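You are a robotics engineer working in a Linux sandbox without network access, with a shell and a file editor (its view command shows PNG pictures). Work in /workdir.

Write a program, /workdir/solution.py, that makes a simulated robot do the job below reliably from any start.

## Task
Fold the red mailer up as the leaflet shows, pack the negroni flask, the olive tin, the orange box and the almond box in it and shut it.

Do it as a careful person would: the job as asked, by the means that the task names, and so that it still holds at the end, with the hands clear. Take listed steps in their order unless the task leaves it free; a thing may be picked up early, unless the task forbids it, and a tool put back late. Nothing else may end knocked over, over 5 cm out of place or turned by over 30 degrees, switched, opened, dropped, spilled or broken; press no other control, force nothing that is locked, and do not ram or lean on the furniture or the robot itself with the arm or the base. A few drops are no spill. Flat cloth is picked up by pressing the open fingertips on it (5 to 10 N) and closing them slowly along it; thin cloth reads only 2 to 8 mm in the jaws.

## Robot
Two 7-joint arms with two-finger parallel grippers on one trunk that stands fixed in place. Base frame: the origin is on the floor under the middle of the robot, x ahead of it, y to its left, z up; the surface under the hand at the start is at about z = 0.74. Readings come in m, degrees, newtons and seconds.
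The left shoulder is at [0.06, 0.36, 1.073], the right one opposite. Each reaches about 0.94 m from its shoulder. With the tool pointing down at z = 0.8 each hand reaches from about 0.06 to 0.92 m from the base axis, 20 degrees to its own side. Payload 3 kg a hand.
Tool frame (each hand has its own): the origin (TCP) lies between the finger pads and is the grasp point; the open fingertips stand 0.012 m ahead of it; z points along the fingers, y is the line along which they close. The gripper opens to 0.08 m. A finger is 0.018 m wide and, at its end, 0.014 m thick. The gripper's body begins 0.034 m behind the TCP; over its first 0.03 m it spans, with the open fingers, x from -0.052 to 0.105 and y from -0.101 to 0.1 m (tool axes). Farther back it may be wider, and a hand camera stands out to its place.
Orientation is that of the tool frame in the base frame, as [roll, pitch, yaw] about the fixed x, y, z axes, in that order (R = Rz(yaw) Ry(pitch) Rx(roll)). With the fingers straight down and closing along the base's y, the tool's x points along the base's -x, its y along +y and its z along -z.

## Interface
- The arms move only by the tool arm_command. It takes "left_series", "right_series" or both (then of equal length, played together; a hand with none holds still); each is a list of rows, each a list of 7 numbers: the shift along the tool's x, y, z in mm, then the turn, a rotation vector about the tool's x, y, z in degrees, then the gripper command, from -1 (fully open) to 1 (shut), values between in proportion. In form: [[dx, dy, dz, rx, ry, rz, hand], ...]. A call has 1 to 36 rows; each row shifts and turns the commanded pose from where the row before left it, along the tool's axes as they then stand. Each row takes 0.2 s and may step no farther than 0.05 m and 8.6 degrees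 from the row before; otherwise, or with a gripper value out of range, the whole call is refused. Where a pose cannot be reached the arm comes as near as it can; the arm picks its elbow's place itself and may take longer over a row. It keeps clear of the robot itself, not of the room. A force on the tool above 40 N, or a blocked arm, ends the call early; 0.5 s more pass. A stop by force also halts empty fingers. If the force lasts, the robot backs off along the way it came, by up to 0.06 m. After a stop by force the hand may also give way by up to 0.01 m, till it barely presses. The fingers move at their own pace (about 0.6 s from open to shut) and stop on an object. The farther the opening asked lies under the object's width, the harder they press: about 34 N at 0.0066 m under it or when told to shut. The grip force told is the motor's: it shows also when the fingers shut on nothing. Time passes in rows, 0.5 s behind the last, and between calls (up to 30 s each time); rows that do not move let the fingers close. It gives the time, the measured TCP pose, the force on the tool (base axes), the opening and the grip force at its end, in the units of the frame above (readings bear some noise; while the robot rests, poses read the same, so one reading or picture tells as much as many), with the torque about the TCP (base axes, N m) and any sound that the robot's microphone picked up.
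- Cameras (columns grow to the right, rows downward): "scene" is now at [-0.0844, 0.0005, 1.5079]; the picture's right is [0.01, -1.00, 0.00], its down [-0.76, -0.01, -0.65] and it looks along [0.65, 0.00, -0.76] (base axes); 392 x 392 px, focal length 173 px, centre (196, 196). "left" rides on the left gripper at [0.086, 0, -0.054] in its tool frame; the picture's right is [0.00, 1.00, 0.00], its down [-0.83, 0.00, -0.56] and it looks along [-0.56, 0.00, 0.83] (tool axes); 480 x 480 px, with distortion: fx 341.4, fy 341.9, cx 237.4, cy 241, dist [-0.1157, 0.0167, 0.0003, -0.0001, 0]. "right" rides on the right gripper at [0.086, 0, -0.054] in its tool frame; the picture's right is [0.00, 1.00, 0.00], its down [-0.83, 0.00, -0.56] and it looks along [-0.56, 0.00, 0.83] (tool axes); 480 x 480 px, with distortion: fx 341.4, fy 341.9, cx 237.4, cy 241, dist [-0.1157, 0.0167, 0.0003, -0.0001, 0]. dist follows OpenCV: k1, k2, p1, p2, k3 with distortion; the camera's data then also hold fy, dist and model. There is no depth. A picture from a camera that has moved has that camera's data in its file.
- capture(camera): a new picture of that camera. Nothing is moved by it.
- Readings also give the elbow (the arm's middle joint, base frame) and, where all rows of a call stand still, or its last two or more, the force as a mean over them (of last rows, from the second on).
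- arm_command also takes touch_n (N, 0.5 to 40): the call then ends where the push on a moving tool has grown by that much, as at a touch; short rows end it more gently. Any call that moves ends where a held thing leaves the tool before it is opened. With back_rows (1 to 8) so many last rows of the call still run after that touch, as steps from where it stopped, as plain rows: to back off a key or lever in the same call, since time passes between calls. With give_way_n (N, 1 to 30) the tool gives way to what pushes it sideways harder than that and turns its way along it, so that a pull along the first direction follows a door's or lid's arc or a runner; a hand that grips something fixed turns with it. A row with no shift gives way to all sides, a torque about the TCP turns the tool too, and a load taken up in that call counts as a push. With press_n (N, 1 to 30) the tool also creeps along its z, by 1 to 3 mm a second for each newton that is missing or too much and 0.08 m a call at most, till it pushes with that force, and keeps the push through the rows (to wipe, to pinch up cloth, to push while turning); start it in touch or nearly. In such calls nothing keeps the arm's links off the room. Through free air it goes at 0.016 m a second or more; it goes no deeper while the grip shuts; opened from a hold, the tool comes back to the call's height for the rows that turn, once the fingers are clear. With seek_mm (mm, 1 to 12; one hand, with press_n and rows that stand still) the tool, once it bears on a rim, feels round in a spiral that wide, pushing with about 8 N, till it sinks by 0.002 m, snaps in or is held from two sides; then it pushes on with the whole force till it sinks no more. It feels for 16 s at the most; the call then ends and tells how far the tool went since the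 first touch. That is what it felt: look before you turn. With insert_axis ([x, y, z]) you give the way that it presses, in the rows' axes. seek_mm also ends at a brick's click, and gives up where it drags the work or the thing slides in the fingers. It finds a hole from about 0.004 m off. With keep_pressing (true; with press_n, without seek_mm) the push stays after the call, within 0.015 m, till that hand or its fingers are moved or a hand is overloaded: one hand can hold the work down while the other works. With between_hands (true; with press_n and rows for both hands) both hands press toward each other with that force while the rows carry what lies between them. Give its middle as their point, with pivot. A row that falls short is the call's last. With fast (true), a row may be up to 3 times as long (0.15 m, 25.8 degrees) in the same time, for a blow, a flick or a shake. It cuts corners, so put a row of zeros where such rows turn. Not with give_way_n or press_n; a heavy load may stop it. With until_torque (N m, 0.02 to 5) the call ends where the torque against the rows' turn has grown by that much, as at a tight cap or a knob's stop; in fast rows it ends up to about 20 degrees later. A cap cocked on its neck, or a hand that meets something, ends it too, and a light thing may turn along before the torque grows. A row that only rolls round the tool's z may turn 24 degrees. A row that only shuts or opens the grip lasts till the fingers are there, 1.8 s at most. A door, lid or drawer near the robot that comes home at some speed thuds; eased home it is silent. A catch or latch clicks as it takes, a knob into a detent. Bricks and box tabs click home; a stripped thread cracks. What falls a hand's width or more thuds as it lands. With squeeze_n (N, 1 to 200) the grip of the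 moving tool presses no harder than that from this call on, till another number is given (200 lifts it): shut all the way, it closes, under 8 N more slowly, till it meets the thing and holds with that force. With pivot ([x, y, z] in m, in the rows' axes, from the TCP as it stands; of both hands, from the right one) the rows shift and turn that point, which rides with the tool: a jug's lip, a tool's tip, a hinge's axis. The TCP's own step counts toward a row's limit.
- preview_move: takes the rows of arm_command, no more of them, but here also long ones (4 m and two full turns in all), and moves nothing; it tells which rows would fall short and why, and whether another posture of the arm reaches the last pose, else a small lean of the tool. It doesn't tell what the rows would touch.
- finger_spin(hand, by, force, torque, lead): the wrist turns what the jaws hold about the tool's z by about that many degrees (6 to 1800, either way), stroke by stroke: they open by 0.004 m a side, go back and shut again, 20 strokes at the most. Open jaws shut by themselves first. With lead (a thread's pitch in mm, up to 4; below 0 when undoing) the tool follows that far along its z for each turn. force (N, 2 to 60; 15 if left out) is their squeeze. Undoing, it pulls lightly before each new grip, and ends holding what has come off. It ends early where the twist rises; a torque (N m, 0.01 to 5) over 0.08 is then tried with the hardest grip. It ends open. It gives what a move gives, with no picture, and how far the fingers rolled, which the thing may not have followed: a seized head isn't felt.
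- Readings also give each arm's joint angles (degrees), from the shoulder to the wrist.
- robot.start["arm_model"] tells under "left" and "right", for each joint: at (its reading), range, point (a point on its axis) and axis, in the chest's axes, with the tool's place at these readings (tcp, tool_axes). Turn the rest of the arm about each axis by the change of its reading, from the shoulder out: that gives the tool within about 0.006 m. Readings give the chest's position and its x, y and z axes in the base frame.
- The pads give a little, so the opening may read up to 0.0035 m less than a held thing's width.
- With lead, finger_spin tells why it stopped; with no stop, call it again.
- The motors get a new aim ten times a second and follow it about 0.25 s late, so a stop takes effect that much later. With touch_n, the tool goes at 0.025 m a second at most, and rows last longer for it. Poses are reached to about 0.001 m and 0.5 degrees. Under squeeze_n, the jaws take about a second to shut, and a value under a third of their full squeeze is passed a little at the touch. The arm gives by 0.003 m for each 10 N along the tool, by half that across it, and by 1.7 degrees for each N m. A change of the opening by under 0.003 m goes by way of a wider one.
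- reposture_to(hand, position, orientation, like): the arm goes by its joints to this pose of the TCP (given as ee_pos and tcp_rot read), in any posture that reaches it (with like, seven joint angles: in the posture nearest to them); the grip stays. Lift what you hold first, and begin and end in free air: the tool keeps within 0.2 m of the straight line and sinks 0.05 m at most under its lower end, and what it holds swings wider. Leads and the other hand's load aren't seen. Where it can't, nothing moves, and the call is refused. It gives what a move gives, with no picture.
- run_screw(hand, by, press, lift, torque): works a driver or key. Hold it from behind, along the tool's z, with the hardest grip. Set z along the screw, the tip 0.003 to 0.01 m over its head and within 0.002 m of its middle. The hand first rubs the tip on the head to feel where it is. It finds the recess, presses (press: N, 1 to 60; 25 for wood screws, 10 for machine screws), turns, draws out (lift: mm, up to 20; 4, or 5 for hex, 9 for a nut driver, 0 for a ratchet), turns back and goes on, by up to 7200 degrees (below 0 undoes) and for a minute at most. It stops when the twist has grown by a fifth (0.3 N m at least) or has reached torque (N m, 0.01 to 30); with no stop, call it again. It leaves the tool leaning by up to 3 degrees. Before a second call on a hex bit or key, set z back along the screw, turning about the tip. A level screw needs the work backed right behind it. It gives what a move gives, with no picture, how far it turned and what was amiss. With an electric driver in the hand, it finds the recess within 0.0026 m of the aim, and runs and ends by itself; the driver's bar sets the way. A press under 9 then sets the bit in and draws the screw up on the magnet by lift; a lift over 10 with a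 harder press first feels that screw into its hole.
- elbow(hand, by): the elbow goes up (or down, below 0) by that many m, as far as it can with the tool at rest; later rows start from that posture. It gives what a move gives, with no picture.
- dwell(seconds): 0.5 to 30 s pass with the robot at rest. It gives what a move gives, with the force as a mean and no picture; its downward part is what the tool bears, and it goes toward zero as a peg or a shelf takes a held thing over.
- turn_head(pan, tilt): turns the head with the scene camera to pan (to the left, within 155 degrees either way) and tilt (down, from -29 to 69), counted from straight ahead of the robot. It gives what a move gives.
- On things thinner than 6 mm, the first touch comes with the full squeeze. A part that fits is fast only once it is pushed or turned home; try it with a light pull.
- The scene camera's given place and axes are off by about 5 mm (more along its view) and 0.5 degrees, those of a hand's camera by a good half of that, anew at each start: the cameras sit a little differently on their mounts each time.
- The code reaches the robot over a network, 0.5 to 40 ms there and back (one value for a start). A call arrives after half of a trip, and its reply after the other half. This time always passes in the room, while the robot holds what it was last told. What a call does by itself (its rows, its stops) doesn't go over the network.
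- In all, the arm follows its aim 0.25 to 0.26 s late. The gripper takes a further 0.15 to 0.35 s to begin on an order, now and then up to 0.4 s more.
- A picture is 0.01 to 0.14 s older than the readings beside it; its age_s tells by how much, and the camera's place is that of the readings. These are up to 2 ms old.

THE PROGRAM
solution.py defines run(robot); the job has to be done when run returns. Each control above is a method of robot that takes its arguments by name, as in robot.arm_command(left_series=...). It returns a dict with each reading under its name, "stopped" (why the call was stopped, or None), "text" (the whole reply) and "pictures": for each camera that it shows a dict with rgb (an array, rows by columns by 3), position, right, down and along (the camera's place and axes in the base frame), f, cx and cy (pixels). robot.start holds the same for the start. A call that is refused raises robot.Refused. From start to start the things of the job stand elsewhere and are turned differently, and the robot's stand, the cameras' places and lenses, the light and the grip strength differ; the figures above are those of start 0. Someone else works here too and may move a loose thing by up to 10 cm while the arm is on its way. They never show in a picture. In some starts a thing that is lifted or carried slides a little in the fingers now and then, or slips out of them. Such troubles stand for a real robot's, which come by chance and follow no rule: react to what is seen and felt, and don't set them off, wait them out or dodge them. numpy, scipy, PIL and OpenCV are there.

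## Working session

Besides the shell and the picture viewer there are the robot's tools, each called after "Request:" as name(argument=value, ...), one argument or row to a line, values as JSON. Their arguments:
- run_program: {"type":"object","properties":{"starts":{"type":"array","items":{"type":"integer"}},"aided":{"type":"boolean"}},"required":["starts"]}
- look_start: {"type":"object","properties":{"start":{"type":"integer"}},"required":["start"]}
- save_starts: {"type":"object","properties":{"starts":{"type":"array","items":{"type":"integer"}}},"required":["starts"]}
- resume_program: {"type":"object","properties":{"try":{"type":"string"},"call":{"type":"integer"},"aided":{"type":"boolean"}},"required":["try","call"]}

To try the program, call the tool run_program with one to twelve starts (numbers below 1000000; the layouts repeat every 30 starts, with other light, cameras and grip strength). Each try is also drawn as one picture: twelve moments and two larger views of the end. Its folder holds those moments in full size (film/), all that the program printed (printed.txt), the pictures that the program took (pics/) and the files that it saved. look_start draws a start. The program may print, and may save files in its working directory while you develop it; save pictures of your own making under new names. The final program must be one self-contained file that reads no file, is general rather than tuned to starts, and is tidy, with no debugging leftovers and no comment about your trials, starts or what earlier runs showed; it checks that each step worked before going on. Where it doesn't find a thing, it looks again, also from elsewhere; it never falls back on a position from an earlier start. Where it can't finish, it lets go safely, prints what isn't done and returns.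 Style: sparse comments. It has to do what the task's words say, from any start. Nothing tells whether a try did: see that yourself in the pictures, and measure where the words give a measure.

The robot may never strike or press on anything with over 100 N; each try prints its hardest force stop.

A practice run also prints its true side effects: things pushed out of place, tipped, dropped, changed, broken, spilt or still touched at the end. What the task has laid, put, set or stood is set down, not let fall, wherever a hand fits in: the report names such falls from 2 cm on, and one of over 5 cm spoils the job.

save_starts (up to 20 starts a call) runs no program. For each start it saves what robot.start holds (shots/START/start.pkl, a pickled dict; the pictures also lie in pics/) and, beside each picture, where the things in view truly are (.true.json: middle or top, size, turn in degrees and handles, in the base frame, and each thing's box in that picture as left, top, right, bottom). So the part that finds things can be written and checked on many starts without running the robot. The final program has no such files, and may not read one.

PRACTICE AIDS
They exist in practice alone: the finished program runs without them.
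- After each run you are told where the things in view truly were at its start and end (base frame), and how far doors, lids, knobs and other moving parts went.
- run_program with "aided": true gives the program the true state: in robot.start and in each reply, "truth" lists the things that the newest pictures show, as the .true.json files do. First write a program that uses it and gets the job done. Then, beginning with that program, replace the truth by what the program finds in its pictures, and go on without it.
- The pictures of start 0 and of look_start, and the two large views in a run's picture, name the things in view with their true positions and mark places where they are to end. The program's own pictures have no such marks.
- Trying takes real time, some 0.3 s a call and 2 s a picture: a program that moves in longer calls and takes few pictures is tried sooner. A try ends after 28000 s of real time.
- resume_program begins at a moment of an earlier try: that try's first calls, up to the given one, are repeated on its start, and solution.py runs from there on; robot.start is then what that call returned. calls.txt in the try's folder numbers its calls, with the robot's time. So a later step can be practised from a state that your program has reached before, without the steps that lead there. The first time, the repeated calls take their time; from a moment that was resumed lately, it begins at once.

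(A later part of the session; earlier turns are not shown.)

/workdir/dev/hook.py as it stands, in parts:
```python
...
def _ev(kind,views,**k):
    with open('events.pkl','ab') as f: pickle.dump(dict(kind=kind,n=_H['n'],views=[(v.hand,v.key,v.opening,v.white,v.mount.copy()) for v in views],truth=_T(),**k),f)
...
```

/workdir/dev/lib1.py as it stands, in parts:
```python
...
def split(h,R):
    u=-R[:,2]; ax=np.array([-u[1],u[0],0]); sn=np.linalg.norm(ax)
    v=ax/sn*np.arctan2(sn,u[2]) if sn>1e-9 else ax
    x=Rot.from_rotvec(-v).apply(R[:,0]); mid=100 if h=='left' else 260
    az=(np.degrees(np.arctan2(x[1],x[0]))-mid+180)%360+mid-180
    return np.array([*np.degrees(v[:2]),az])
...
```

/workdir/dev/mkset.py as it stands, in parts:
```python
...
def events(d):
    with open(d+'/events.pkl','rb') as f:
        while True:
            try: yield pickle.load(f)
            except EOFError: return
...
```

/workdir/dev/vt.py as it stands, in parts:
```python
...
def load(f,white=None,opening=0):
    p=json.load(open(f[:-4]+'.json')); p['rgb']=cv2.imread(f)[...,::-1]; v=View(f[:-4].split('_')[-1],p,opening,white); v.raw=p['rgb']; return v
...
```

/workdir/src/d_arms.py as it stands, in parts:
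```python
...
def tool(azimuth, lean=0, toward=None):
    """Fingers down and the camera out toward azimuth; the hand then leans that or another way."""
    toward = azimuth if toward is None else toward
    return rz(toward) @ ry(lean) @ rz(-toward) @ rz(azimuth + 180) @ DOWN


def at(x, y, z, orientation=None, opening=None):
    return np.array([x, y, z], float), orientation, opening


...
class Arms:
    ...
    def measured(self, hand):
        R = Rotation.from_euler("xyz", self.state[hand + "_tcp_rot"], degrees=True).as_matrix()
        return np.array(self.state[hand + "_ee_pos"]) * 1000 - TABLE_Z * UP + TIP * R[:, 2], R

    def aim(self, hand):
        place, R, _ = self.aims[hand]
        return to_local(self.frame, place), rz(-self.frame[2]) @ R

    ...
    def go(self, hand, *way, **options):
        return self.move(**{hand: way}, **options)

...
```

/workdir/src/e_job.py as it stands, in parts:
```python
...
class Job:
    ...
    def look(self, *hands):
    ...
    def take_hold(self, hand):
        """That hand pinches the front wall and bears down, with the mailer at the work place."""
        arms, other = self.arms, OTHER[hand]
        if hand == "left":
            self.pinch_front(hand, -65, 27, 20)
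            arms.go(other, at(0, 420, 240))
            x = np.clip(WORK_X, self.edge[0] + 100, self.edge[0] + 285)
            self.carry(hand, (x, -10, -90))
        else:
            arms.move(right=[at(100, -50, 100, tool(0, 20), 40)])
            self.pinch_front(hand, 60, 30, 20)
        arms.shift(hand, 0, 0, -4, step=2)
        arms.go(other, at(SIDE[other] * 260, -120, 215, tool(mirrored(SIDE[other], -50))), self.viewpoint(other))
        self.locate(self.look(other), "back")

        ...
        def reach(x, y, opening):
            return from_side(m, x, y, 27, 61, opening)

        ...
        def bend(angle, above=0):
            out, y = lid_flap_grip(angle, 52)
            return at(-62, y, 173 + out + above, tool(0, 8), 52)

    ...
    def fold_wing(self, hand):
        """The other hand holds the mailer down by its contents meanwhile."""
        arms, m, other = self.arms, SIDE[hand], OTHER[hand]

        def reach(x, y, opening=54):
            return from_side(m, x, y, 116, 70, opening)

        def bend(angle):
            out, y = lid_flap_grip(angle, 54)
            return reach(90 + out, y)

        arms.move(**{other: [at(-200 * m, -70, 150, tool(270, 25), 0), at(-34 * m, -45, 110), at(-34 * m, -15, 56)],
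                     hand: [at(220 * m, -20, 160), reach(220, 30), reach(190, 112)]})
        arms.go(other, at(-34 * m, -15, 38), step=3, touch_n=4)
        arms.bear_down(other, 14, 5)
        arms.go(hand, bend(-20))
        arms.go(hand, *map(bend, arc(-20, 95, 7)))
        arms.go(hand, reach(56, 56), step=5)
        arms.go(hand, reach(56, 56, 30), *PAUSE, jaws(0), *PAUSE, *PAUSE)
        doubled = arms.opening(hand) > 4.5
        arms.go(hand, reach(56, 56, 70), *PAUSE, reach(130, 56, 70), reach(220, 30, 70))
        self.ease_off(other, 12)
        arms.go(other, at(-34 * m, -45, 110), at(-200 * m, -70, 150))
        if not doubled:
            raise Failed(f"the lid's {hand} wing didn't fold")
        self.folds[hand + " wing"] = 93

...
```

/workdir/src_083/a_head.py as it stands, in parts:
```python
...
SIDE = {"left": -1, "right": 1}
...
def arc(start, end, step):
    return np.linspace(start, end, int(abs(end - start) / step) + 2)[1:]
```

Request:
run_program(
  starts=[10,12,13,14,15],
  aided=true,
)

```text
start 10: the program ran to its end; ended at 646 s after 378 calls; force stops 0; side effects: none; picture: runs/090_start10/film.png
truly, at the start (base frame, m): red mailer middle [0.577, 0.024, 0.741], turned -122.0 degrees; negroni flask middle [0.716, 0.309, 0.749], turned -116.0 degrees; red mailer inside top [0.581, 0.022, 0.743], turned -122.0 degrees; olive tin middle [0.575, 0.299, 0.749], turned -113.0 degrees; orange box middle [0.739, -0.256, 0.749], turned -158.0 degrees; almond box middle [0.623, -0.301, 0.75], turned -175.0 degrees; red mailer right back ear middle [0.587, -0.125, 0.741], turned to 0.0 degrees (shut 90.0, open 0.0); red mailer right inner wall middle [0.475, -0.14, 0.741], turned to 0.0 degrees (shut 90.0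, open 0.0); red mailer right wall top middle [0.492, -0.112, 0.741], turned to 0.0 degrees (shut 90.0, open 0.0); red mailer right outer wall middle [0.509, -0.084, 0.741], turned to -0.0 degrees (shut 90.0, open 0.0); red mailer right lid wing middle [0.669, -0.162, 0.741], turned to 0.0 degrees (shut 90.0, open 0.0); red mailer right front ear middle [0.439, -0.032, 0.741], turned to -0.0 degrees (shut 90.0, open 0.0); red mailer back wall middle [0.652, -0.023, 0.741], turned to -0.0 degrees (shut 90.0, open 0.0); red mailer left front ear middle [0.568, 0.173, 0.741], turned to -0.0 degrees (shut 90.0, open 0.0); red mailer lid middle [0.726, -0.069, 0.741], turned to -0.0 degrees (shut 90.0, open 0.0); red mailer left inner wall middle [0.68, 0.188, 0.741], turned to 0.0 degrees (shut 90.0, open 0.0)
truly, at the end (base frame, m): red mailer left wall top middle [0.608, 0.08, 0.801], turned to 81.1 degrees (shut 90.0, open 0.0); red mailer right wall top middle [0.59, -0.11, 0.801], turned to 80.7 degrees (shut 90.0, open 0.0); red mailer left lid wing middle [0.608, 0.068, 0.777], turned to 99.9 degrees (shut 90.0, open 0.0); red mailer right lid wing middle [0.592, -0.1, 0.776], turned to 93.0 degrees (shut 90.0, open 0.0); red mailer left outer wall middle [0.609, 0.083, 0.771], turned to 89.6 degrees (shut 90.0, open 0.0); red mailer left inner wall middle [0.608, 0.076, 0.773], turned to 98.1 degrees (shut 90.0, open 0.0); red mailer right outer wall middle [0.589, -0.113, 0.771], turned to 89.6 degrees (shut 90.0, open 0.0); red mailer right inner wall middle [0.59, -0.106, 0.773], turned to 98.6 degrees (shut 90.0, open 0.0); red mailer lid middle [0.6, -0.015, 0.798], turned to 92.2 degrees (shut 90.0, open 0.0); red mailer front wall middle [0.54, -0.009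, 0.771], turned to 89.2 degrees (shut 90.0, open 0.0); red mailer tuck flap middle [0.543, -0.009, 0.77], turned to 87.2 degrees (shut 90.0, open 0.0); red mailer back wall middle [0.658, -0.021, 0.771], turned to 90.1 degrees (shut 90.0, open 0.0)
truly, parts that move: red mailer right back ear turns from 90 (shut) to 0 (open) degrees: 0 at the start, -30 to 140.5 on the way, 89.5 at the end; red mailer right inner wall turns from 90 (shut) to 0 (open) degrees: 0 at the start, -0.4 to 109.5 on the way, 98.6 at the end; red mailer right wall top turns from 90 (shut) to 0 (open) degrees: 0 at the start, -0.6 to 96.6 on the way, 80.7 at the end; red mailer right outer wall turns from 90 (shut) to 0 (open) degrees: -0 at the start, -1.9 to 90.5 on the way, 89.6 at the end; red mailer right lid wing turns from 90 (shut) to 0 (open) degrees: 0 at the start, 0 to 172 on the way, 93 at the end; red mailer right front ear turns from 90 (shut) to 0 (open) degrees: -0 at the start, -55.8 to 147.4 on the way, 89.5 at the end; red mailer back wall turns from 90 (shut) to 0 (open) degrees: -0 at the start, -0.2 to 149.6 on the way, 90.1 at the end; red mailer left front ear turns from 90 (shut) to 0 (open) degrees: -0 at the start, -55.8 to 151.8 on the way, 89.5 at the end

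start 12: the program ran to its end; ended at 626 s after 367 calls; force stops 0; side effects: none; picture: runs/090_start12/film.png
truly, at the start (base frame, m): red mailer middle [0.505, 0.055, 0.741], turned -107.0 degrees; negroni flask middle [0.6, 0.336, 0.749], turned 157.0 degrees; red mailer inside top [0.509, 0.053, 0.743], turned -107.0 degrees; olive tin middle [0.757, 0.274, 0.749], turned -150.0 degrees; orange box middle [0.639, -0.25, 0.749], turned 51.0 degrees; almond box middle [0.459, -0.272, 0.75], turned -121.0 degrees; red mailer right back ear middle [0.553, -0.087, 0.741], turned to 0.0 degrees (shut 90.0, open 0.0); red mailer right lid wing middle [0.642, -0.101, 0.741], turned to 0.0 degrees (shut 90.0, open 0.0); red mailer right inner wall middle [0.449, -0.13, 0.741], turned to 0.0 degrees (shut 90.0, open 0.0); red mailer left inner wall middle [0.562, 0.239, 0.741], turned to 0.0 degrees (shut 90.0, open 0.0); red mailer left wall top middle [0.552, 0.208, 0.741], turned to 0.0 degrees (shut 90.0, open 0.0); red mailer left outer wall middle [0.543, 0.177, 0.741], turned to -0.0 degrees (shut 90.0, open 0.0); red mailer right wall top middle [0.458, -0.099, 0.741], turned to 0.0 degrees (shut 90.0, open 0.0); red mailer left back ear middle [0.624, 0.145, 0.741], turned to 0.0 degrees (shut 90.0, open 0.0); red mailer right outer wall middle [0.468, -0.068, 0.741], turned to -0.0 degrees (shut 90.0, open 0.0); red mailer left front ear middle [0.457, 0.196, 0.741], turned to -0.0 degrees (shut 90.0, open 0.0)
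truly, at the end (base frame, m): red mailer left wall top middle [0.607, 0.089, 0.801], turned to 80.9 degrees (shut 90.0, open 0.0); red mailer right wall top middle [0.601, -0.101, 0.801], turned to 80.6 degrees (shut 90.0, open 0.0); red mailer left front ear middle [0.571, 0.09, 0.772], turned to 89.5 degrees (shut 90.0, open 0.0); red mailer right front ear middle [0.566, -0.1, 0.772], turned to 89.5 degrees (shut 90.0, open 0.0); red mailer left lid wing middle [0.608, 0.08, 0.777], turned to 93.3 degrees (shut 90.0, open 0.0); red mailer right lid wing middle [0.603, -0.092, 0.777], turned to 93.4 degrees (shut 90.0, open 0.0); red mailer left outer wall middle [0.607, 0.093, 0.771], turned to 89.6 degrees (shut 90.0, open 0.0); red mailer left inner wall middle [0.607, 0.086, 0.773], turned to 98.4 degrees (shut 90.0, open 0.0); red mailer right outer wall middle [0.601, -0.104, 0.771], turned to 89.6 degrees (shut 90.0, open 0.0); red mailer right inner wall middle [0.601, -0.097, 0.773], turned to 98.6 degrees (shut 90.0, open 0.0); red mailer lid middle [0.606, -0.006, 0.798], turned to 92.2 degrees (shut 90.0, open 0.0); red mailer front wall middle [0.542, -0.004, 0.771], turned to 84.9 degrees (shut 90.0, open 0.0); red mailer tuck flap middle [0.548, -0.004, 0.77], turned to 87.1 degrees (shut 90.0, open 0.0); red mailer back wall middle [0.663, -0.008, 0.771], turned to 90.0 degrees (shut 90.0, open 0.0); leaflet middle [0.948, 0.099, 0.873], turned -92.0 degrees
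truly, parts that move: red mailer right back ear turns from 90 (shut) to 0 (open) degrees: 0 at the start, -31.8 to 144.7 on the way, 89.5 at the end; red mailer right lid wing turns from 90 (shut) to 0 (open) degrees: 0 at the start, 0 to 172 on the way, 93.4 at the end; red mailer right inner wall turns from 90 (shut) to 0 (open) degrees: 0 at the start, -0.8 to 109.8 on the way, 98.6 at the end; red mailer left inner wall turns from 90 (shut) to 0 (open) degrees: 0 at the start, -1.5 to 111.7 on the way, 98.4 at the end; red mailer left wall top turns from 90 (shut) to 0 (open) degrees: 0 at the start, -1.4 to 98.4 on the way, 80.9 at the end; red mailer left outer wall turns from 90 (shut) to 0 (open) degrees: -0 at the start, -2.1 to 90.4 on the way, 89.6 at the end; red mailer right wall top turns from 90 (shut) to 0 (open) degrees: 0 at the start, -1 to 98.1 on the way, 80.6 at the end; red mailer left back ear turns from 90 (shut) to 0 (open) degrees: 0 at the start, -31.8 to 149.4 on the way, 89.5 at the end

start 13: the program ran to its end; ended at 624 s after 369 calls; force stops 0; side effects: none; picture: runs/090_start13/film.png
truly, at the start (base frame, m): red mailer middle [0.539, 0.025, 0.741], turned -110.0 degrees; negroni flask middle [0.726, 0.251, 0.749], turned -168.0 degrees; red mailer inside top [0.543, 0.024, 0.743], turned -110.0 degrees; olive tin middle [0.629, 0.337, 0.749], turned 82.0 degrees; orange box middle [0.618, -0.362, 0.749], turned -161.0 degrees; almond box middle [0.48, -0.393, 0.75], turned 56.0 degrees; red mailer right back ear middle [0.579, -0.118, 0.741], turned to 0.0 degrees (shut 90.0, open 0.0); red mailer left front ear middle [0.498, 0.169, 0.741], turned to -0.0 degrees (shut 90.0, open 0.0);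 red mailer right inner wall middle [0.473, -0.156, 0.741], turned to 0.0 degrees (shut 90.0, open 0.0); red mailer right wall top middle [0.484, -0.126, 0.741], turned to 0.0 degrees (shut 90.0, open 0.0); red mailer right outer wall middle [0.495, -0.095, 0.741], turned to -0.0 degrees (shut 90.0, open 0.0); red mailer left outer wall middle [0.583, 0.145, 0.741], turned to -0.0 degrees (shut 90.0, open 0.0); red mailer left wall top middle [0.594, 0.176, 0.741], turned to 0.0 degrees (shut 90.0, open 0.0); red mailer right lid wing middle [0.667, -0.138, 0.741], turned to 0.0 degrees (shut 90.0, open 0.0); red mailer left inner wall middle [0.605, 0.207, 0.741], turned to 0.0 degrees (shut 90.0, open 0.0); red mailer front wall middle [0.456, 0.055, 0.741], turned to 0.0 degrees (shut 90.0, open 0.0)
truly, at the end (base frame, m): red mailer left wall top middle [0.593, 0.088, 0.801], turned to 80.7 degrees (shut 90.0, open 0.0); red mailer right wall top middle [0.594, -0.103, 0.801], turned to 82.4 degrees (shut 90.0, open 0.0); red mailer left lid wing middle [0.593, 0.078, 0.776], turned to 93.2 degrees (shut 90.0, open 0.0); red mailer right lid wing middle [0.594, -0.093, 0.776], turned to 92.9 degrees (shut 90.0, open 0.0); red mailer left outer wall middle [0.593, 0.091, 0.771], turned to 89.6 degrees (shut 90.0, open 0.0); red mailer left inner wall middle [0.593, 0.084, 0.773], turned to 98.5 degrees (shut 90.0, open 0.0); red mailer right outer wall middle [0.594, -0.106, 0.771], turned to 89.6 degrees (shut 90.0, open 0.0); red mailer right inner wall middle [0.594, -0.099, 0.772], turned to 96.8 degrees (shut 90.0, open 0.0); red mailer lid middle [0.594, -0.008, 0.798], turned to 91.6 degrees (shut 90.0, open 0.0); red mailer front wall middle [0.534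, -0.008, 0.771], turned to 88.9 degrees (shut 90.0, open 0.0); red mailer tuck flap middle [0.537, -0.008, 0.77], turned to 87.9 degrees (shut 90.0, open 0.0); red mailer back wall middle [0.652, -0.007, 0.771], turned to 90.7 degrees (shut 90.0, open 0.0); leaflet middle [0.944, -0.085, 0.873], turned -86.0 degrees
truly, parts that move: red mailer right back ear turns from 90 (shut) to 0 (open) degrees: 0 at the start, -31.4 to 138.8 on the way, 89.5 at the end; red mailer left front ear turns from 90 (shut) to 0 (open) degrees: -0 at the start, -61.6 to 148.2 on the way, 89.5 at the end; red mailer right inner wall turns from 90 (shut) to 0 (open) degrees: 0 at the start, -0.5 to 109.7 on the way, 96.8 at the end; red mailer right wall top turns from 90 (shut) to 0 (open) degrees: 0 at the start, -0.7 to 97.7 on the way, 82.4 at the end; red mailer right outer wall turns from 90 (shut) to 0 (open) degrees: -0 at the start, -2 to 90.7 on the way, 89.6 at the end; red mailer left outer wall turns from 90 (shut) to 0 (open) degrees: -0 at the start, -1.5 to 90.4 on the way, 89.6 at the end; red mailer left wall top turns from 90 (shut) to 0 (open) degrees: 0 at the start, -1.4 to 98.6 on the way, 80.7 at the end; red mailer right lid wing turns from 90 (shut) to 0 (open) degrees: 0 at the start, 0 to 172 on the way, 92.9 at the end

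start 14: the program ran to its end; ended at 660 s after 395 calls; force stops 0; side effects: none; picture: runs/090_start14/film.png
truly, at the start (base frame, m): red mailer middle [0.511, -0.052, 0.741], turned -86.0 degrees; negroni flask middle [0.588, 0.373, 0.749], turned 129.0 degrees; red mailer inside top [0.515, -0.052, 0.743], turned -86.0 degrees; olive tin middle [0.765, 0.184, 0.749], turned 129.0 degrees; orange box middle [0.582, -0.336, 0.749], turned 66.0 degrees; almond box middle [0.712, -0.239, 0.75], turned -107.0 degrees; red mailer right inner wall middle [0.524, -0.245, 0.741], turned to 0.0 degrees (shut 90.0, open 0.0); red mailer right wall top middle [0.522, -0.212, 0.741], turned to 0.0 degrees (shut 90.0, open 0.0); red mailer right outer wall middle [0.52, -0.179, 0.741], turned to -0.0 degrees (shut 90.0, open 0.0); red mailer right back ear middle [0.606, -0.167, 0.741], turned to 0.0 degrees (shut 90.0, open 0.0); red mailer right front ear middle [0.432, -0.179, 0.741], turned to -0.0 degrees (shut 90.0, open 0.0); red mailer right lid wing middle [0.695, -0.148, 0.741], turned to 0.0 degrees (shut 90.0, open 0.0); red mailer left inner wall middle [0.498, 0.141, 0.741], turned to 0.0 degrees (shut 90.0, open 0.0); red mailer left wall top middle [0.5, 0.109, 0.741], turned to 0.0 degrees (shut 90.0, open 0.0); red mailer left back ear middle [0.59, 0.075, 0.741], turned to 0.0 degrees (shut 90.0, open 0.0); red mailer back wall middle [0.6, -0.046, 0.741], turned to -0.0 degrees (shut 90.0, open 0.0)
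truly, at the end (base frame, m): red mailer left wall top middle [0.598, 0.089, 0.801], turned to 81.4 degrees (shut 90.0, open 0.0); red mailer right wall top middle [0.587, -0.101, 0.801], turned to 81.3 degrees (shut 90.0, open 0.0); red mailer left front ear middle [0.564, 0.091, 0.771], turned to 89.5 degrees (shut 90.0, open 0.0); red mailer right front ear middle [0.553, -0.099, 0.771], turned to 89.5 degrees (shut 90.0, open 0.0); red mailer left lid wing middle [0.598, 0.08, 0.776], turned to 93.0 degrees (shut 90.0, open 0.0); red mailer right lid wing middle [0.588, -0.092, 0.776], turned to 92.5 degrees (shut 90.0, open 0.0); red mailer left outer wall middle [0.598, 0.092, 0.771], turned to 89.6 degrees (shut 90.0, open 0.0); red mailer left inner wall middle [0.598, 0.085, 0.773], turned to 97.8 degrees (shut 90.0, open 0.0); red mailer right outer wall middle [0.587, -0.104, 0.771], turned to 89.6 degrees (shut 90.0, open 0.0); red mailer right inner wall middle [0.587, -0.097, 0.773], turned to 97.9 degrees (shut 90.0, open 0.0); red mailer lid middle [0.593, -0.006, 0.798], turned to 91.5 degrees (shut 90.0, open 0.0); red mailer front wall middle [0.532, -0.003, 0.771], turned to 86.9 degrees (shut 90.0, open 0.0); red mailer tuck flap middle [0.537, -0.003, 0.77], turned to 88.0 degrees (shut 90.0, open 0.0); red mailer back wall middle [0.651, -0.009, 0.771], turned to 90.8 degrees (shut 90.0, open 0.0)
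truly, parts that move: red mailer right inner wall turns from 90 (shut) to 0 (open) degrees: 0 at the start, -0.4 to 109.3 on the way, 97.9 at the end; red mailer right wall top turns from 90 (shut) to 0 (open) degrees: 0 at the start, -0.5 to 98.5 on the way, 81.3 at the end; red mailer right outer wall turns from 90 (shut) to 0 (open) degrees: -0 at the start, -2 to 90.4 on the way, 89.6 at the end; red mailer right back ear turns from 90 (shut) to 0 (open) degrees: 0 at the start, -31.8 to 140.3 on the way, 89.5 at the end; red mailer right front ear turns from 90 (shut) to 0 (open) degrees: -0 at the start, -60.7 to 151.1 on the way, 89.5 at the end; red mailer right lid wing turns from 90 (shut) to 0 (open) degrees: 0 at the start, 0 to 172 on the way, 92.5 at the end; red mailer left inner wall turns from 90 (shut) to 0 (open) degrees: 0 at the start, -1.4 to 110.4 on the way, 97.8 at the end; red mailer left wall top turns from 90 (shut) to 0 (open) degrees: 0 at the start, -1.3 to 98.3 on the way, 81.4 at the end

start 15: the program ran to its end; ended at 620 s after 353 calls; force stops 0; side effects: none; picture: runs/090_start15/film.png
truly, at the start (base frame, m): red mailer middle [0.494, -0.079, 0.741], turned -89.0 degrees; negroni flask middle [0.483, 0.219, 0.749], turned 116.0 degrees; red mailer inside top [0.498, -0.079, 0.743], turned -89.0 degrees; olive tin middle [0.688, 0.105, 0.749], turned -56.0 degrees; orange box middle [0.537, -0.531, 0.749], turned -124.0 degrees; almond box middle [0.507, -0.377, 0.75], turned 47.0 degrees; red mailer right inner wall middle [0.498, -0.272, 0.741], turned to 0.0 degrees (shut 90.0, open 0.0); red mailer right wall top middle [0.497, -0.24, 0.741], turned to 0.0 degrees (shut 90.0, open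 0.0); red mailer left wall top middle [0.491, 0.082, 0.741], turned to 0.0 degrees (shut 90.0, open 0.0); red mailer left outer wall middle [0.492, 0.049, 0.741], turned to -0.0 degrees (shut 90.0, open 0.0); red mailer left inner wall middle [0.491, 0.114, 0.741], turned to 0.0 degrees (shut 90.0, open 0.0); red mailer left front ear middle [0.405, 0.041, 0.741], turned to -0.0 degrees (shut 90.0, open 0.0); red mailer right outer wall middle [0.496, -0.207, 0.741], turned to -0.0 degrees (shut 90.0, open 0.0); red mailer right back ear middle [0.583, -0.198, 0.741], turned to 0.0 degrees (shut 90.0, open 0.0); red mailer left back ear middle [0.579, 0.044, 0.741], turned to 0.0 degrees (shut 90.0, open 0.0); red mailer right front ear middle [0.409, -0.201, 0.741], turned to -0.0 degrees (shut 90.0, open 0.0)
truly, at the end (base frame, m): red mailer left wall top middle [0.599, 0.089, 0.801], turned to 82.2 degrees (shut 90.0, open 0.0); red mailer right wall top middle [0.591, -0.102, 0.801], turned to 80.2 degrees (shut 90.0, open 0.0); red mailer left lid wing middle [0.598, 0.079, 0.776], turned to 92.7 degrees (shut 90.0, open 0.0); red mailer right lid wing middle [0.591, -0.092, 0.776], turned to 93.3 degrees (shut 90.0, open 0.0); red mailer left outer wall middle [0.599, 0.092, 0.771], turned to 89.6 degrees (shut 90.0, open 0.0); red mailer left inner wall middle [0.599, 0.085, 0.772], turned to 97.1 degrees (shut 90.0, open 0.0); red mailer right outer wall middle [0.591, -0.105, 0.771], turned to 89.6 degrees (shut 90.0, open 0.0); red mailer right inner wall middle [0.591, -0.098, 0.773], turned to 99.0 degrees (shut 90.0, open 0.0); red mailer lid middle [0.595, -0.006, 0.798], turned to 91.0 degrees (shut 90.0, open 0.0); red mailer front wall middle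 [0.535, -0.004, 0.771], turned to 88.9 degrees (shut 90.0, open 0.0); red mailer tuck flap middle [0.539, -0.004, 0.77], turned to 88.5 degrees (shut 90.0, open 0.0); red mailer back wall middle [0.653, -0.009, 0.771], turned to 91.3 degrees (shut 90.0, open 0.0); leaflet middle [0.891, -0.064, 0.873], turned -88.0 degrees
truly, parts that move: red mailer right inner wall turns from 90 (shut) to 0 (open) degrees: 0 at the start, -0.5 to 109.4 on the way, 99 at the end; red mailer right wall top turns from 90 (shut) to 0 (open) degrees: 0 at the start, -0.7 to 95.4 on the way, 80.2 at the end; red mailer left wall top turns from 90 (shut) to 0 (open) degrees: 0 at the start, -1.6 to 98.3 on the way, 82.2 at the end; red mailer left outer wall turns from 90 (shut) to 0 (open) degrees: -0 at the start, -1.6 to 90.4 on the way, 89.6 at the end; red mailer left inner wall turns from 90 (shut) to 0 (open) degrees: 0 at the start, -1.5 to 102 on the way, 97.1 at the end; red mailer left front ear turns from 90 (shut) to 0 (open) degrees: -0 at the start, -58 to 150.2 on the way, 89.5 at the end; red mailer right outer wall turns from 90 (shut) to 0 (open) degrees: -0 at the start, -1.9 to 90.5 on the way, 89.6 at the end; red mailer right back ear turns from 90 (shut) to 0 (open) degrees: 0 at the start, -31.6 to 144.9 on the way, 89.5 at the end
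```

```bash
cd /workdir; for r in runs/090*; do echo $r $(grep -c seat_tabs $r/trace.txt) $(grep -c squeeze_side $r/trace.txt) $(grep FIT $r/trace.txt | sed 's/.*q=\([0-9.]*\).*/\1/' | tr '\n' ' '); done; sed -n '/STEP 8/,$p' runs/090_start10/trace.txt | cut -c1-170
```

```text
runs/090_start10 4 2 0.64 0.97 0.93 0.96 0.97 0.98 0.98 0.93 0.80 0.82 0.89 0.85 0.96 0.93 0.91 0.94 0.98
runs/090_start12 4 2 0.59 0.98 0.96 0.98 0.96 0.97 0.93 0.91 0.83 0.78 0.88 0.82 0.91 0.79 0.74 0.74 0.90
runs/090_start13 4 2 0.62 0.99 0.95 0.98 0.96 0.97 0.89 0.82 0.84 0.79 0.88 0.85 0.95 0.93 0.87 0.87 0.96
runs/090_start14 5 8 0.61 0.99 0.95 0.97 0.95 0.95 0.97 0.86 0.80 0.84 0.84 0.84 0.86 0.88 0.89 0.80 0.86 0.93
runs/090_start15 4 2 0.70 0.98 0.95 0.96 0.97 0.97 0.83 0.72 0.82 0.78 0.65 0.81 0.93 0.96 0.78 0.89 0.84
== STEP 8 fold the lid's tuck flap and wings call 318 real 734s robot 516s
319 fold_tuck:1268 L[-220 57 129]F[1 -1 0]w40 box[0 -2 0]-0t0 
320 fold_tuck:1269 L[-109 57 131]F[0 0 0]w40 R[-63 113 207]F[0 -1 0]w52 box[0 -2 0]-0t0 
321 fold_tuck:1270 L[-111 58 129]F[-1 -2 6]w2 box[1 -4 1]+1t0 
322 fold_tuck:1271 L[-109 57 129]F[1 -3 7]w2 R[-62 49 163]F[0 1 5]w52 box[-5 -13 1]-5t0 llw=4 tf=117 
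323 fold_tuck:1272 L[-110 58 129]F[0 -1 7]w2 R[200 -21 251]F[-1 0 0]w52 box[0 -6 1]-0t0 llw=0 tf=58 
324 fold_tuck:1273 L[-220 56 130]F[1 1 0]w39 box[0 -6 0]-0t0 
325 look_at_box:1217 L[-220 -18 160]F[0 0 0]w39 box[0 -6 0]-0t0 
326 look_at_box:1218 L[-136 -65 216]F[0 1 1]w0 R[136 -65 215]F[0 0 0]w0 box[0 -6 0]-0t0 
 FIT 328 q=0.91 err[0.1 -1.5]+0.2 {'back': 89} 
329 fold_wing:1287 L[-35 -17 56]F[0 1 1]w0 R[190 111 114]F[1 0 0]w54 box[0 -2 0]+0t0 oli[-9 2 31]t0 
330 fold_wing:1289 L[-34 -15 45]F[0 1 1]w0 box[0 -2 0]+0t0 neg[-6 0 39]t0 oli[-12 2 21]t0 
331 fold_wing:1290 L[-33 -14 45]F[-1 1 6]w0 box[0 -2 0]+0t0 neg[-5 1 39]t0 oli[-11 3 21]t0 
332 fold_wing:1290 L[-33 -14 45]F[-1 -2 8]w0 box[0 -2 0]+0t0 neg[-5 1 38]t0 oli[-11 3 20]t0 
333 fold_wing:1291 L[-33 -14 45]F[0 0 7]w0 R[126 113 116]F[1 0 0]w54 box[0 -2 0]+0t0 neg[-5 1 38]t0 oli[-12 3 21]t0 
334 fold_wing:1292 L[-32 -15 45]F[-1 -2 8]w0 R[90 49 116]F[3 2 -1]w54 box[0 -4 0]-1t0 bw=91 l=6 rlw=97 neg[-5 1 38]t0 oli[-11 2 20]t0 
335 fold_wing:1293 L[-32 -15 45]F[0 -1 7]w0 R[56 55 117]F[1 -1 0]w55 box[0 -4 0]-1t0 l=-3 rlw=144 neg[-5 1 38]t0 oli[-12 2 21]t0 
336 fold_wing:1294 L[-32 -15 45]F[-1 -1 8]w0 R[56 56 118]F[0 0 3]w6 box[0 -4 0]-1t0 bw=87 l=2 rlw=172 neg[-6 1 39]t0 oli[-12 2 21]t0 
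337 fold_wing:1296 L[-32 -15 45]F[-2 -2 9]w0 R[218 28 117]F[0 0 0]w70 box[0 -4 0]-1t0 bw=84 l=-1 neg[-5 1 39]t0 oli[-12 2 21]t0 
338 ease_off:972<fold_wing:1297 L[-31 -15 49]F[-1 0 0]w0 box[0 -4 0]-1t0 oli[-10 3 25]t0 
339 ease_off:973<fold_wing:1297 L[-32 -14 57]F[0 0 0]w0 box[0 -4 0]-1t0 oli[-6 2 31]t0 
340 fold_wing:1298 L[-201 -70 151]F[1 0 0]w0 box[0 -4 0]-1t0 rlw=93 
341 fold_wing:1287 L[-189 112 115]F[0 0 -1]w55 R[34 -12 56]F[0 0 0]w0 box[0 -4 0]-1t0 alm[-3 -2 28]t0 
342 fold_wing:1289 R[35 -15 45]F[0 1 1]w0 box[0 -4 0]-1t0 ora[-4 0 38]t0 alm[-9 -1 19]t0 
343 fold_wing:1290 R[35 -15 45]F[1 2 4]w0 box[0 -4 0]-1t0 ora[-4 0 38]t0 alm[-9 -1 19]t0 
344 fold_wing:1290 R[35 -15 44]F[2 -2 9]w0 box[0 -4 0]-1t0 ora[-4 0 38]t0 alm[-9 0 19]t0 
345 fold_wing:1291 L[-128 114 116]F[-6 0 0]w54 R[36 -15 44]F[2 1 9]w0 box[5 0 0]-5t0 llw=10 ora[-5 1 38]t0 alm[-10 0 19]t0 
346 fold_wing:1292 L[-89 49 115]F[-1 2 0]w54 R[35 -15 44]F[0 0 9]w0 box[5 -1 0]-5t0 bw=87 llw=86 ora[-4 0 38]t0 alm[-9 0 19]t0 
347 fold_wing:1293 L[-57 55 116]F[-1 0 -1]w54 R[35 -15 44]F[0 -1 9]w0 box[5 -1 0]-5t0 llw=124 ora[-4 1 38]t0 alm[-9 0 19]t0 
348 fold_wing:1294 L[-58 56 117]F[-2 2 3]w8 R[35 -16 45]F[1 -1 8]w0 box[5 -1 0]-5t0 bw=91 llw=172 l=3 ora[-4 1 38]t0 alm[-10 0 20]t0 
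349 fold_wing:1296 L[-222 30 118]F[1 0 1]w70 R[35 -15 45]F[0 -1 8]w0 box[5 -1 0]-5t0 l=-0 ora[-4 1 38]t0 alm[-9 0 19]t0 
350 ease_off:972<fold_wing:1297 R[35 -16 49]F[0 0 0]w0 box[5 -1 0]-5t0 alm[-8 0 24]t0 
351 ease_off:973<fold_wing:1297 R[35 -16 57]F[-1 0 0]w0 box[5 -1 0]-5t0 alm[-4 0 30]t0 
352 fold_wing:1298 R[200 -71 151]F[0 0 -1]w0 box[5 -1 0]-5t0 llw=100 
353 look_at_box:1217 L[-220 -21 160]F[0 0 0]w70 box[5 -1 0]-5t0 
354 look_at_box:1218 L[-134 -66 212]F[1 0 0]w0 R[134 -64 214]F[0 1 0]w0 box[5 -1 0]-5t0 
 FIT 356 q=0.94 err[-0.1 -0.6]-0.5 {'back': 92} 
== STEP 9 shut the lid call 357 real 864s robot 606s
358 shut:1313 L[56 54 236]F[1 0 -1]w50 R[87 90 44]F[0 0 1]w0 box[0 -1 0]-0t0 
359 shut:1316 L[59 57 227]F[0 0 1]w50 R[84 77 45]F[0 0 0]w0 box[0 -1 0]-0t0 
360 shut:1317 L[59 57 183]F[-1 -1 2]w50 box[0 -1 0]+1t0 tf=92 
361 shut:1318 L[60 -28 74]F[-2 -5 6]w50 R[84 77 46]F[1 3 0]w0 box[0 0 0]+1t0 l=76 tf=105 
362 shut:1319 L[59 -26 71]F[0 0 0]w80 box[0 0 0]-0t0 tf=100 
363 shut:1320 L[59 -27 62]F[0 -1 4]w80 box[0 0 0]-0t0 l=83 tf=95 
364 shut:1321 L[59 -28 58]F[2 -1 3]w80 box[0 0 0]-0t0 l=88 tf=92 
365 shut:1321 L[59 -28 55]F[-1 -2 3]w80 box[0 0 0]-0t0 l=92 tf=88 
366 shut:1321 L[59 -27 54]F[-3 -2 7]w80 box[0 0 0]-0t0 
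367 shut:1321 L[60 -27 54]F[-3 -3 10]w80 box[0 0 0]-0t0 
368 shut:1321 L[60 -27 54]F[-3 -4 13]w80 box[0 0 0]-0t0 
369 shut:1321 L[59 -27 54]F[-2 -4 12]w80 box[0 0 0]-0t0 
370 shut:1321 L[60 -27 53]F[-3 -4 14]w80 box[0 0 0]-0t0 
371 ease_off:972<shut:1323 L[60 -28 57]F[0 0 0]w80 box[0 0 0]-0t0 
372 ease_off:973<shut:1323 L[59 -27 128]F[0 0 0]w80 box[0 0 0]-0t0 
373 shut:1324 R[220 89 59]F[0 1 1]w0 box[0 0 0]-0t0 
374 shut:1325 L[-133 -64 151]F[-1 0 0]w80 box[0 0 0]-0t0 
375 look_at_box:1217 R[219 -19 162]F[0 1 0]w0 box[0 0 0]-0t0 
376 look_at_box:1218 L[-136 -65 214]F[0 1 0]w0 R[136 -65 215]F[0 0 0]w0 box[0 0 0]-0t0 
 FIT 378 q=0.98 err[0. -0.6]-0.4 {'lid': 100} 
== DONE call 378 real 909s robot 646s
```

View /workdir/runs/090_start10/film.png

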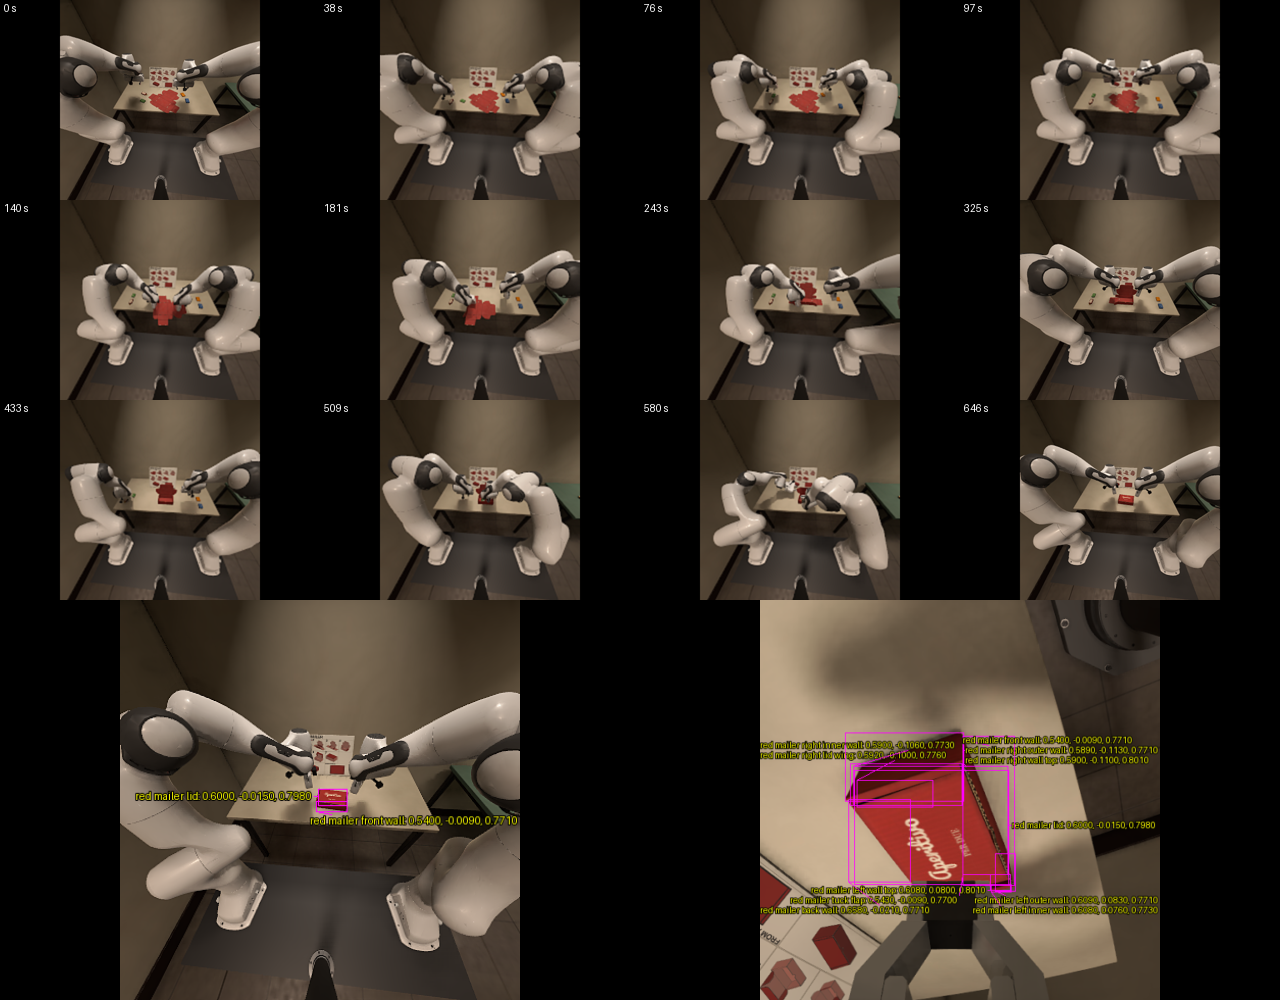

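```bash
cd /workdir && python3 - <<'EOF'
import json,glob
for n in range(30):
    T={}
    for f in glob.glob(f'shots/{n}/pics/*.true.json'):
        d=json.load(open(f)); d=d if isinstance(d,list) else d.get('things',d)
        for t in d: T[t['name']]=t
    l=T.get('leaflet'); tb=[k for k in T if 'table' in k]
    print(n, l and (l['centre'],l.get('size'),l.get('yaw')), [(T[k]['centre'],T[k].get('size')) for k in tb])
EOF
grep squeeze_side runs/090_start14/trace.txt | cut -c1-150; sed -n '/STEP 5/,/STEP 7/p' runs/090_start15/trace.txt | grep -B3 FIT | cut -c1-150
```

```text
0 None []
1 None []
2 None []
3 None []
4 None []
5 None []
6 None []
7 None []
8 None []
9 None []
10 None []
11 None []
12 None []
13 None []
14 None []
15 None []
16 None []
17 None []
18 None []
19 None []
20 None []
21 None []
22 None []
23 None []
24 None []
25 None []
26 None []
27 None []
28 None []
29 None []
197 squeeze_side:1182 R[94 -5 23]F[-1 0 3]w20 box[4 2 1]+0t0 riw=80 rwt=85 
198 squeeze_side:1185 R[95 -5 21]F[1 0 3]w22 box[6 2 0]+0t0 riw=73 rwt=90 
199 squeeze_side:1182 R[95 -5 23]F[-1 1 1]w16 box[3 2 1]+0t0 riw=94 rwt=76 
200 squeeze_side:1185 R[94 -5 23]F[0 0 5]w15 box[3 3 0]+0t0 riw=98 
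201 squeeze_side:1182 R[94 -5 23]F[0 1 1]w9 box[0 2 0]+0t0 riw=109 rwt=71 
247 squeeze_side:1182 L[-94 -4 23]F[-1 0 2]w14 box[-1 4 1]-0t0 liw=102 lwt=71 
248 squeeze_side:1185 L[-94 -4 20]F[0 0 0]w16 box[0 1 0]-1t0 liw=109 
249 squeeze_side:1182 L[-95 -5 22]F[-1 -1 1]w9 box[0 2 1]-0t0 
145 carry:1035 L[-65 -60 28]F[0 0 1]w3 box[-1 -1 0]+0t0 
146 take_hold:1100 L[-65 -59 28]F[-1 -3 12]w3 box[-1 0 1]+0t0 
147 take_hold:1101 L[-65 -59 27]F[-1 -2 12]w3 R[136 -65 213]F[0 0 0]w0 box[-1 0 1]+0t0 
 FIT 148 q=0.78 err[0.6 -0.4]+0.2 {'back': 80} 
--
181 roll_inner_wall:1175 R[95 -3 85]F[0 0 0]w40 box[1 1 1]+0t0 
182 look_at_box:1217 L[-219 -21 159]F[0 0 0]w0 box[1 1 1]+0t0 
183 look_at_box:1218 L[-137 -65 216]F[0 1 -1]w0 R[134 -67 215]F[0 0 0]w0 box[1 1 1]+0t0 
 FIT 185 q=0.65 err[1.1 -4.4]-1.4 {'front': 88, 'back': 92} 
--
191 pinch_front:1009 R[59 -59 31]F[0 0 1]w3 box[0 1 1]-0t0 fw=89 
192 take_hold:1100 R[59 -59 31]F[-1 0 9]w3 box[0 1 0]-0t0 
193 take_hold:1101 L[-133 -65 215]F[0 0 0]w0 R[60 -59 31]F[1 -3 11]w3 box[0 0 0]+1t0 
 FIT 194 q=0.81 err[0.7 -0.5]+0.4 {'back': 90} 
--
227 roll_inner_wall:1175 L[-95 -5 86]F[0 1 0]w40 box[1 1 0]-1t0 
228 look_at_box:1217 R[222 -20 160]F[1 -1 0]w0 box[1 1 0]-1t0 
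229 look_at_box:1218 L[-134 -65 215]F[0 -1 0]w0 R[134 -64 214]F[0 0 1]w0 box[1 1 0]-1t0 
 FIT 231 q=0.93 err[0.2 -1. ]-0.0 {'front': 99, 'back': 88} 
```

```bash
cd /workdir && python3 - <<'EOF'
import json,glob,pickle
seen={}
for f in sorted(glob.glob('runs/0[789]*/events.pkl')):
    n=int(f.split('start')[1].split('/')[0])%30
    if n in seen: continue
    with open(f,'rb') as h:
        while True:
            try: e=pickle.load(h)
            except EOFError: break
            if 'leaflet' in e['truth']:
                l=e['truth']['leaflet']; s=pickle.load(open(f.replace('events','state'),'rb'))
                edge=[v['job']['edge'] for v in s.values() if v['job']['edge'] is not None]
                seen[n]=(l['centre'],l.get('size'),l.get('yaw'),edge and round(edge[0][0])); break
for n in sorted(seen): print(n,seen[n])
EOF
```

```text
1 ([0.894, -0.004, 0.873], [0.42, 0.193, 0.265], -95.0, 331)
2 ([0.906, -0.024, 0.873], [0.42, 0.193, 0.265], -88.0, 329)
3 ([0.938, -0.018, 0.873], [0.42, 0.193, 0.265], -83.0, 376)
4 ([0.998, 0.099, 0.873], [0.42, 0.193, 0.265], -88.0, 429)
5 ([0.942, -0.057, 0.873], [0.42, 0.193, 0.265], -86.0, 383)
8 ([1.043, -0.061, 0.873], [0.42, 0.193, 0.265], -96.0, 482)
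11 ([0.886, -0.032, 0.873], [0.42, 0.193, 0.265], -94.0, 328)
12 ([0.948, 0.099, 0.873], [0.42, 0.193, 0.265], -92.0, 379)
13 ([0.944, -0.085, 0.873], [0.42, 0.193, 0.265], -86.0, 380)
14 ([0.942, -0.038, 0.873], [0.42, 0.193, 0.265], -84.0, 379)
15 ([0.891, -0.064, 0.873], [0.42, 0.193, 0.265], -88.0, 327)
17 ([1.039, -0.123, 0.873], [0.42, 0.193, 0.265], -89.0, 480)
22 ([0.903, -0.028, 0.873], [0.42, 0.193, 0.265], -90.0, [])
```

```bash
cd /workdir && python3 - <<'EOF'
p='src/e_job.py'; s=open(p).read()
s=s.replace("self.edge[0] + 285)","self.edge[0] + 250)")
s=s.replace("reach(220, 30), reach(190, 112)]})","reach(220, 30), reach(190, 124)]})")
s=s.replace("        arms.go(hand, bend(-20))\n        arms.go(hand, *map(bend, arc(-20, 95, 7)))","        arms.go(hand, reach(128, 124), reach(127, 118))\n        arms.go(hand, *map(bend, arc(-27, 95, 7)))")
open(p,'w').write(s)
EOF
cat > dev/x3.py <<'EOF'
_bring=Job.bring
def bring(self,hand,name,*way,**o):
    r=_bring(self,hand,name,*way,**o)
    if r: _ev('held',self.look(hand),name=name,pose=self.arms.measured(hand))
    return r
Job.bring=bring
_one=Job.pack_one
def pack_one(self,name,x,below):
    r=_one(self,name,x,below)
    hand='left' if x<0 else 'right'
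    if r:
        back=self.arms.aim(hand)
        self.arms.go(hand,at(SIDE[hand]*110,-50,150,tool(270)),at(x,-25,150))
        _ev('packed',self.look(hand),name=name,mailer=self.mailer,folds=dict(self.folds))
        self.arms.go(hand,at(SIDE[hand]*110,-50,150),at(*back[0],back[1]))
    return r
Job.pack_one=pack_one
EOF
EXP=dev/x3.py dev/b
```

```text
(no output)
```

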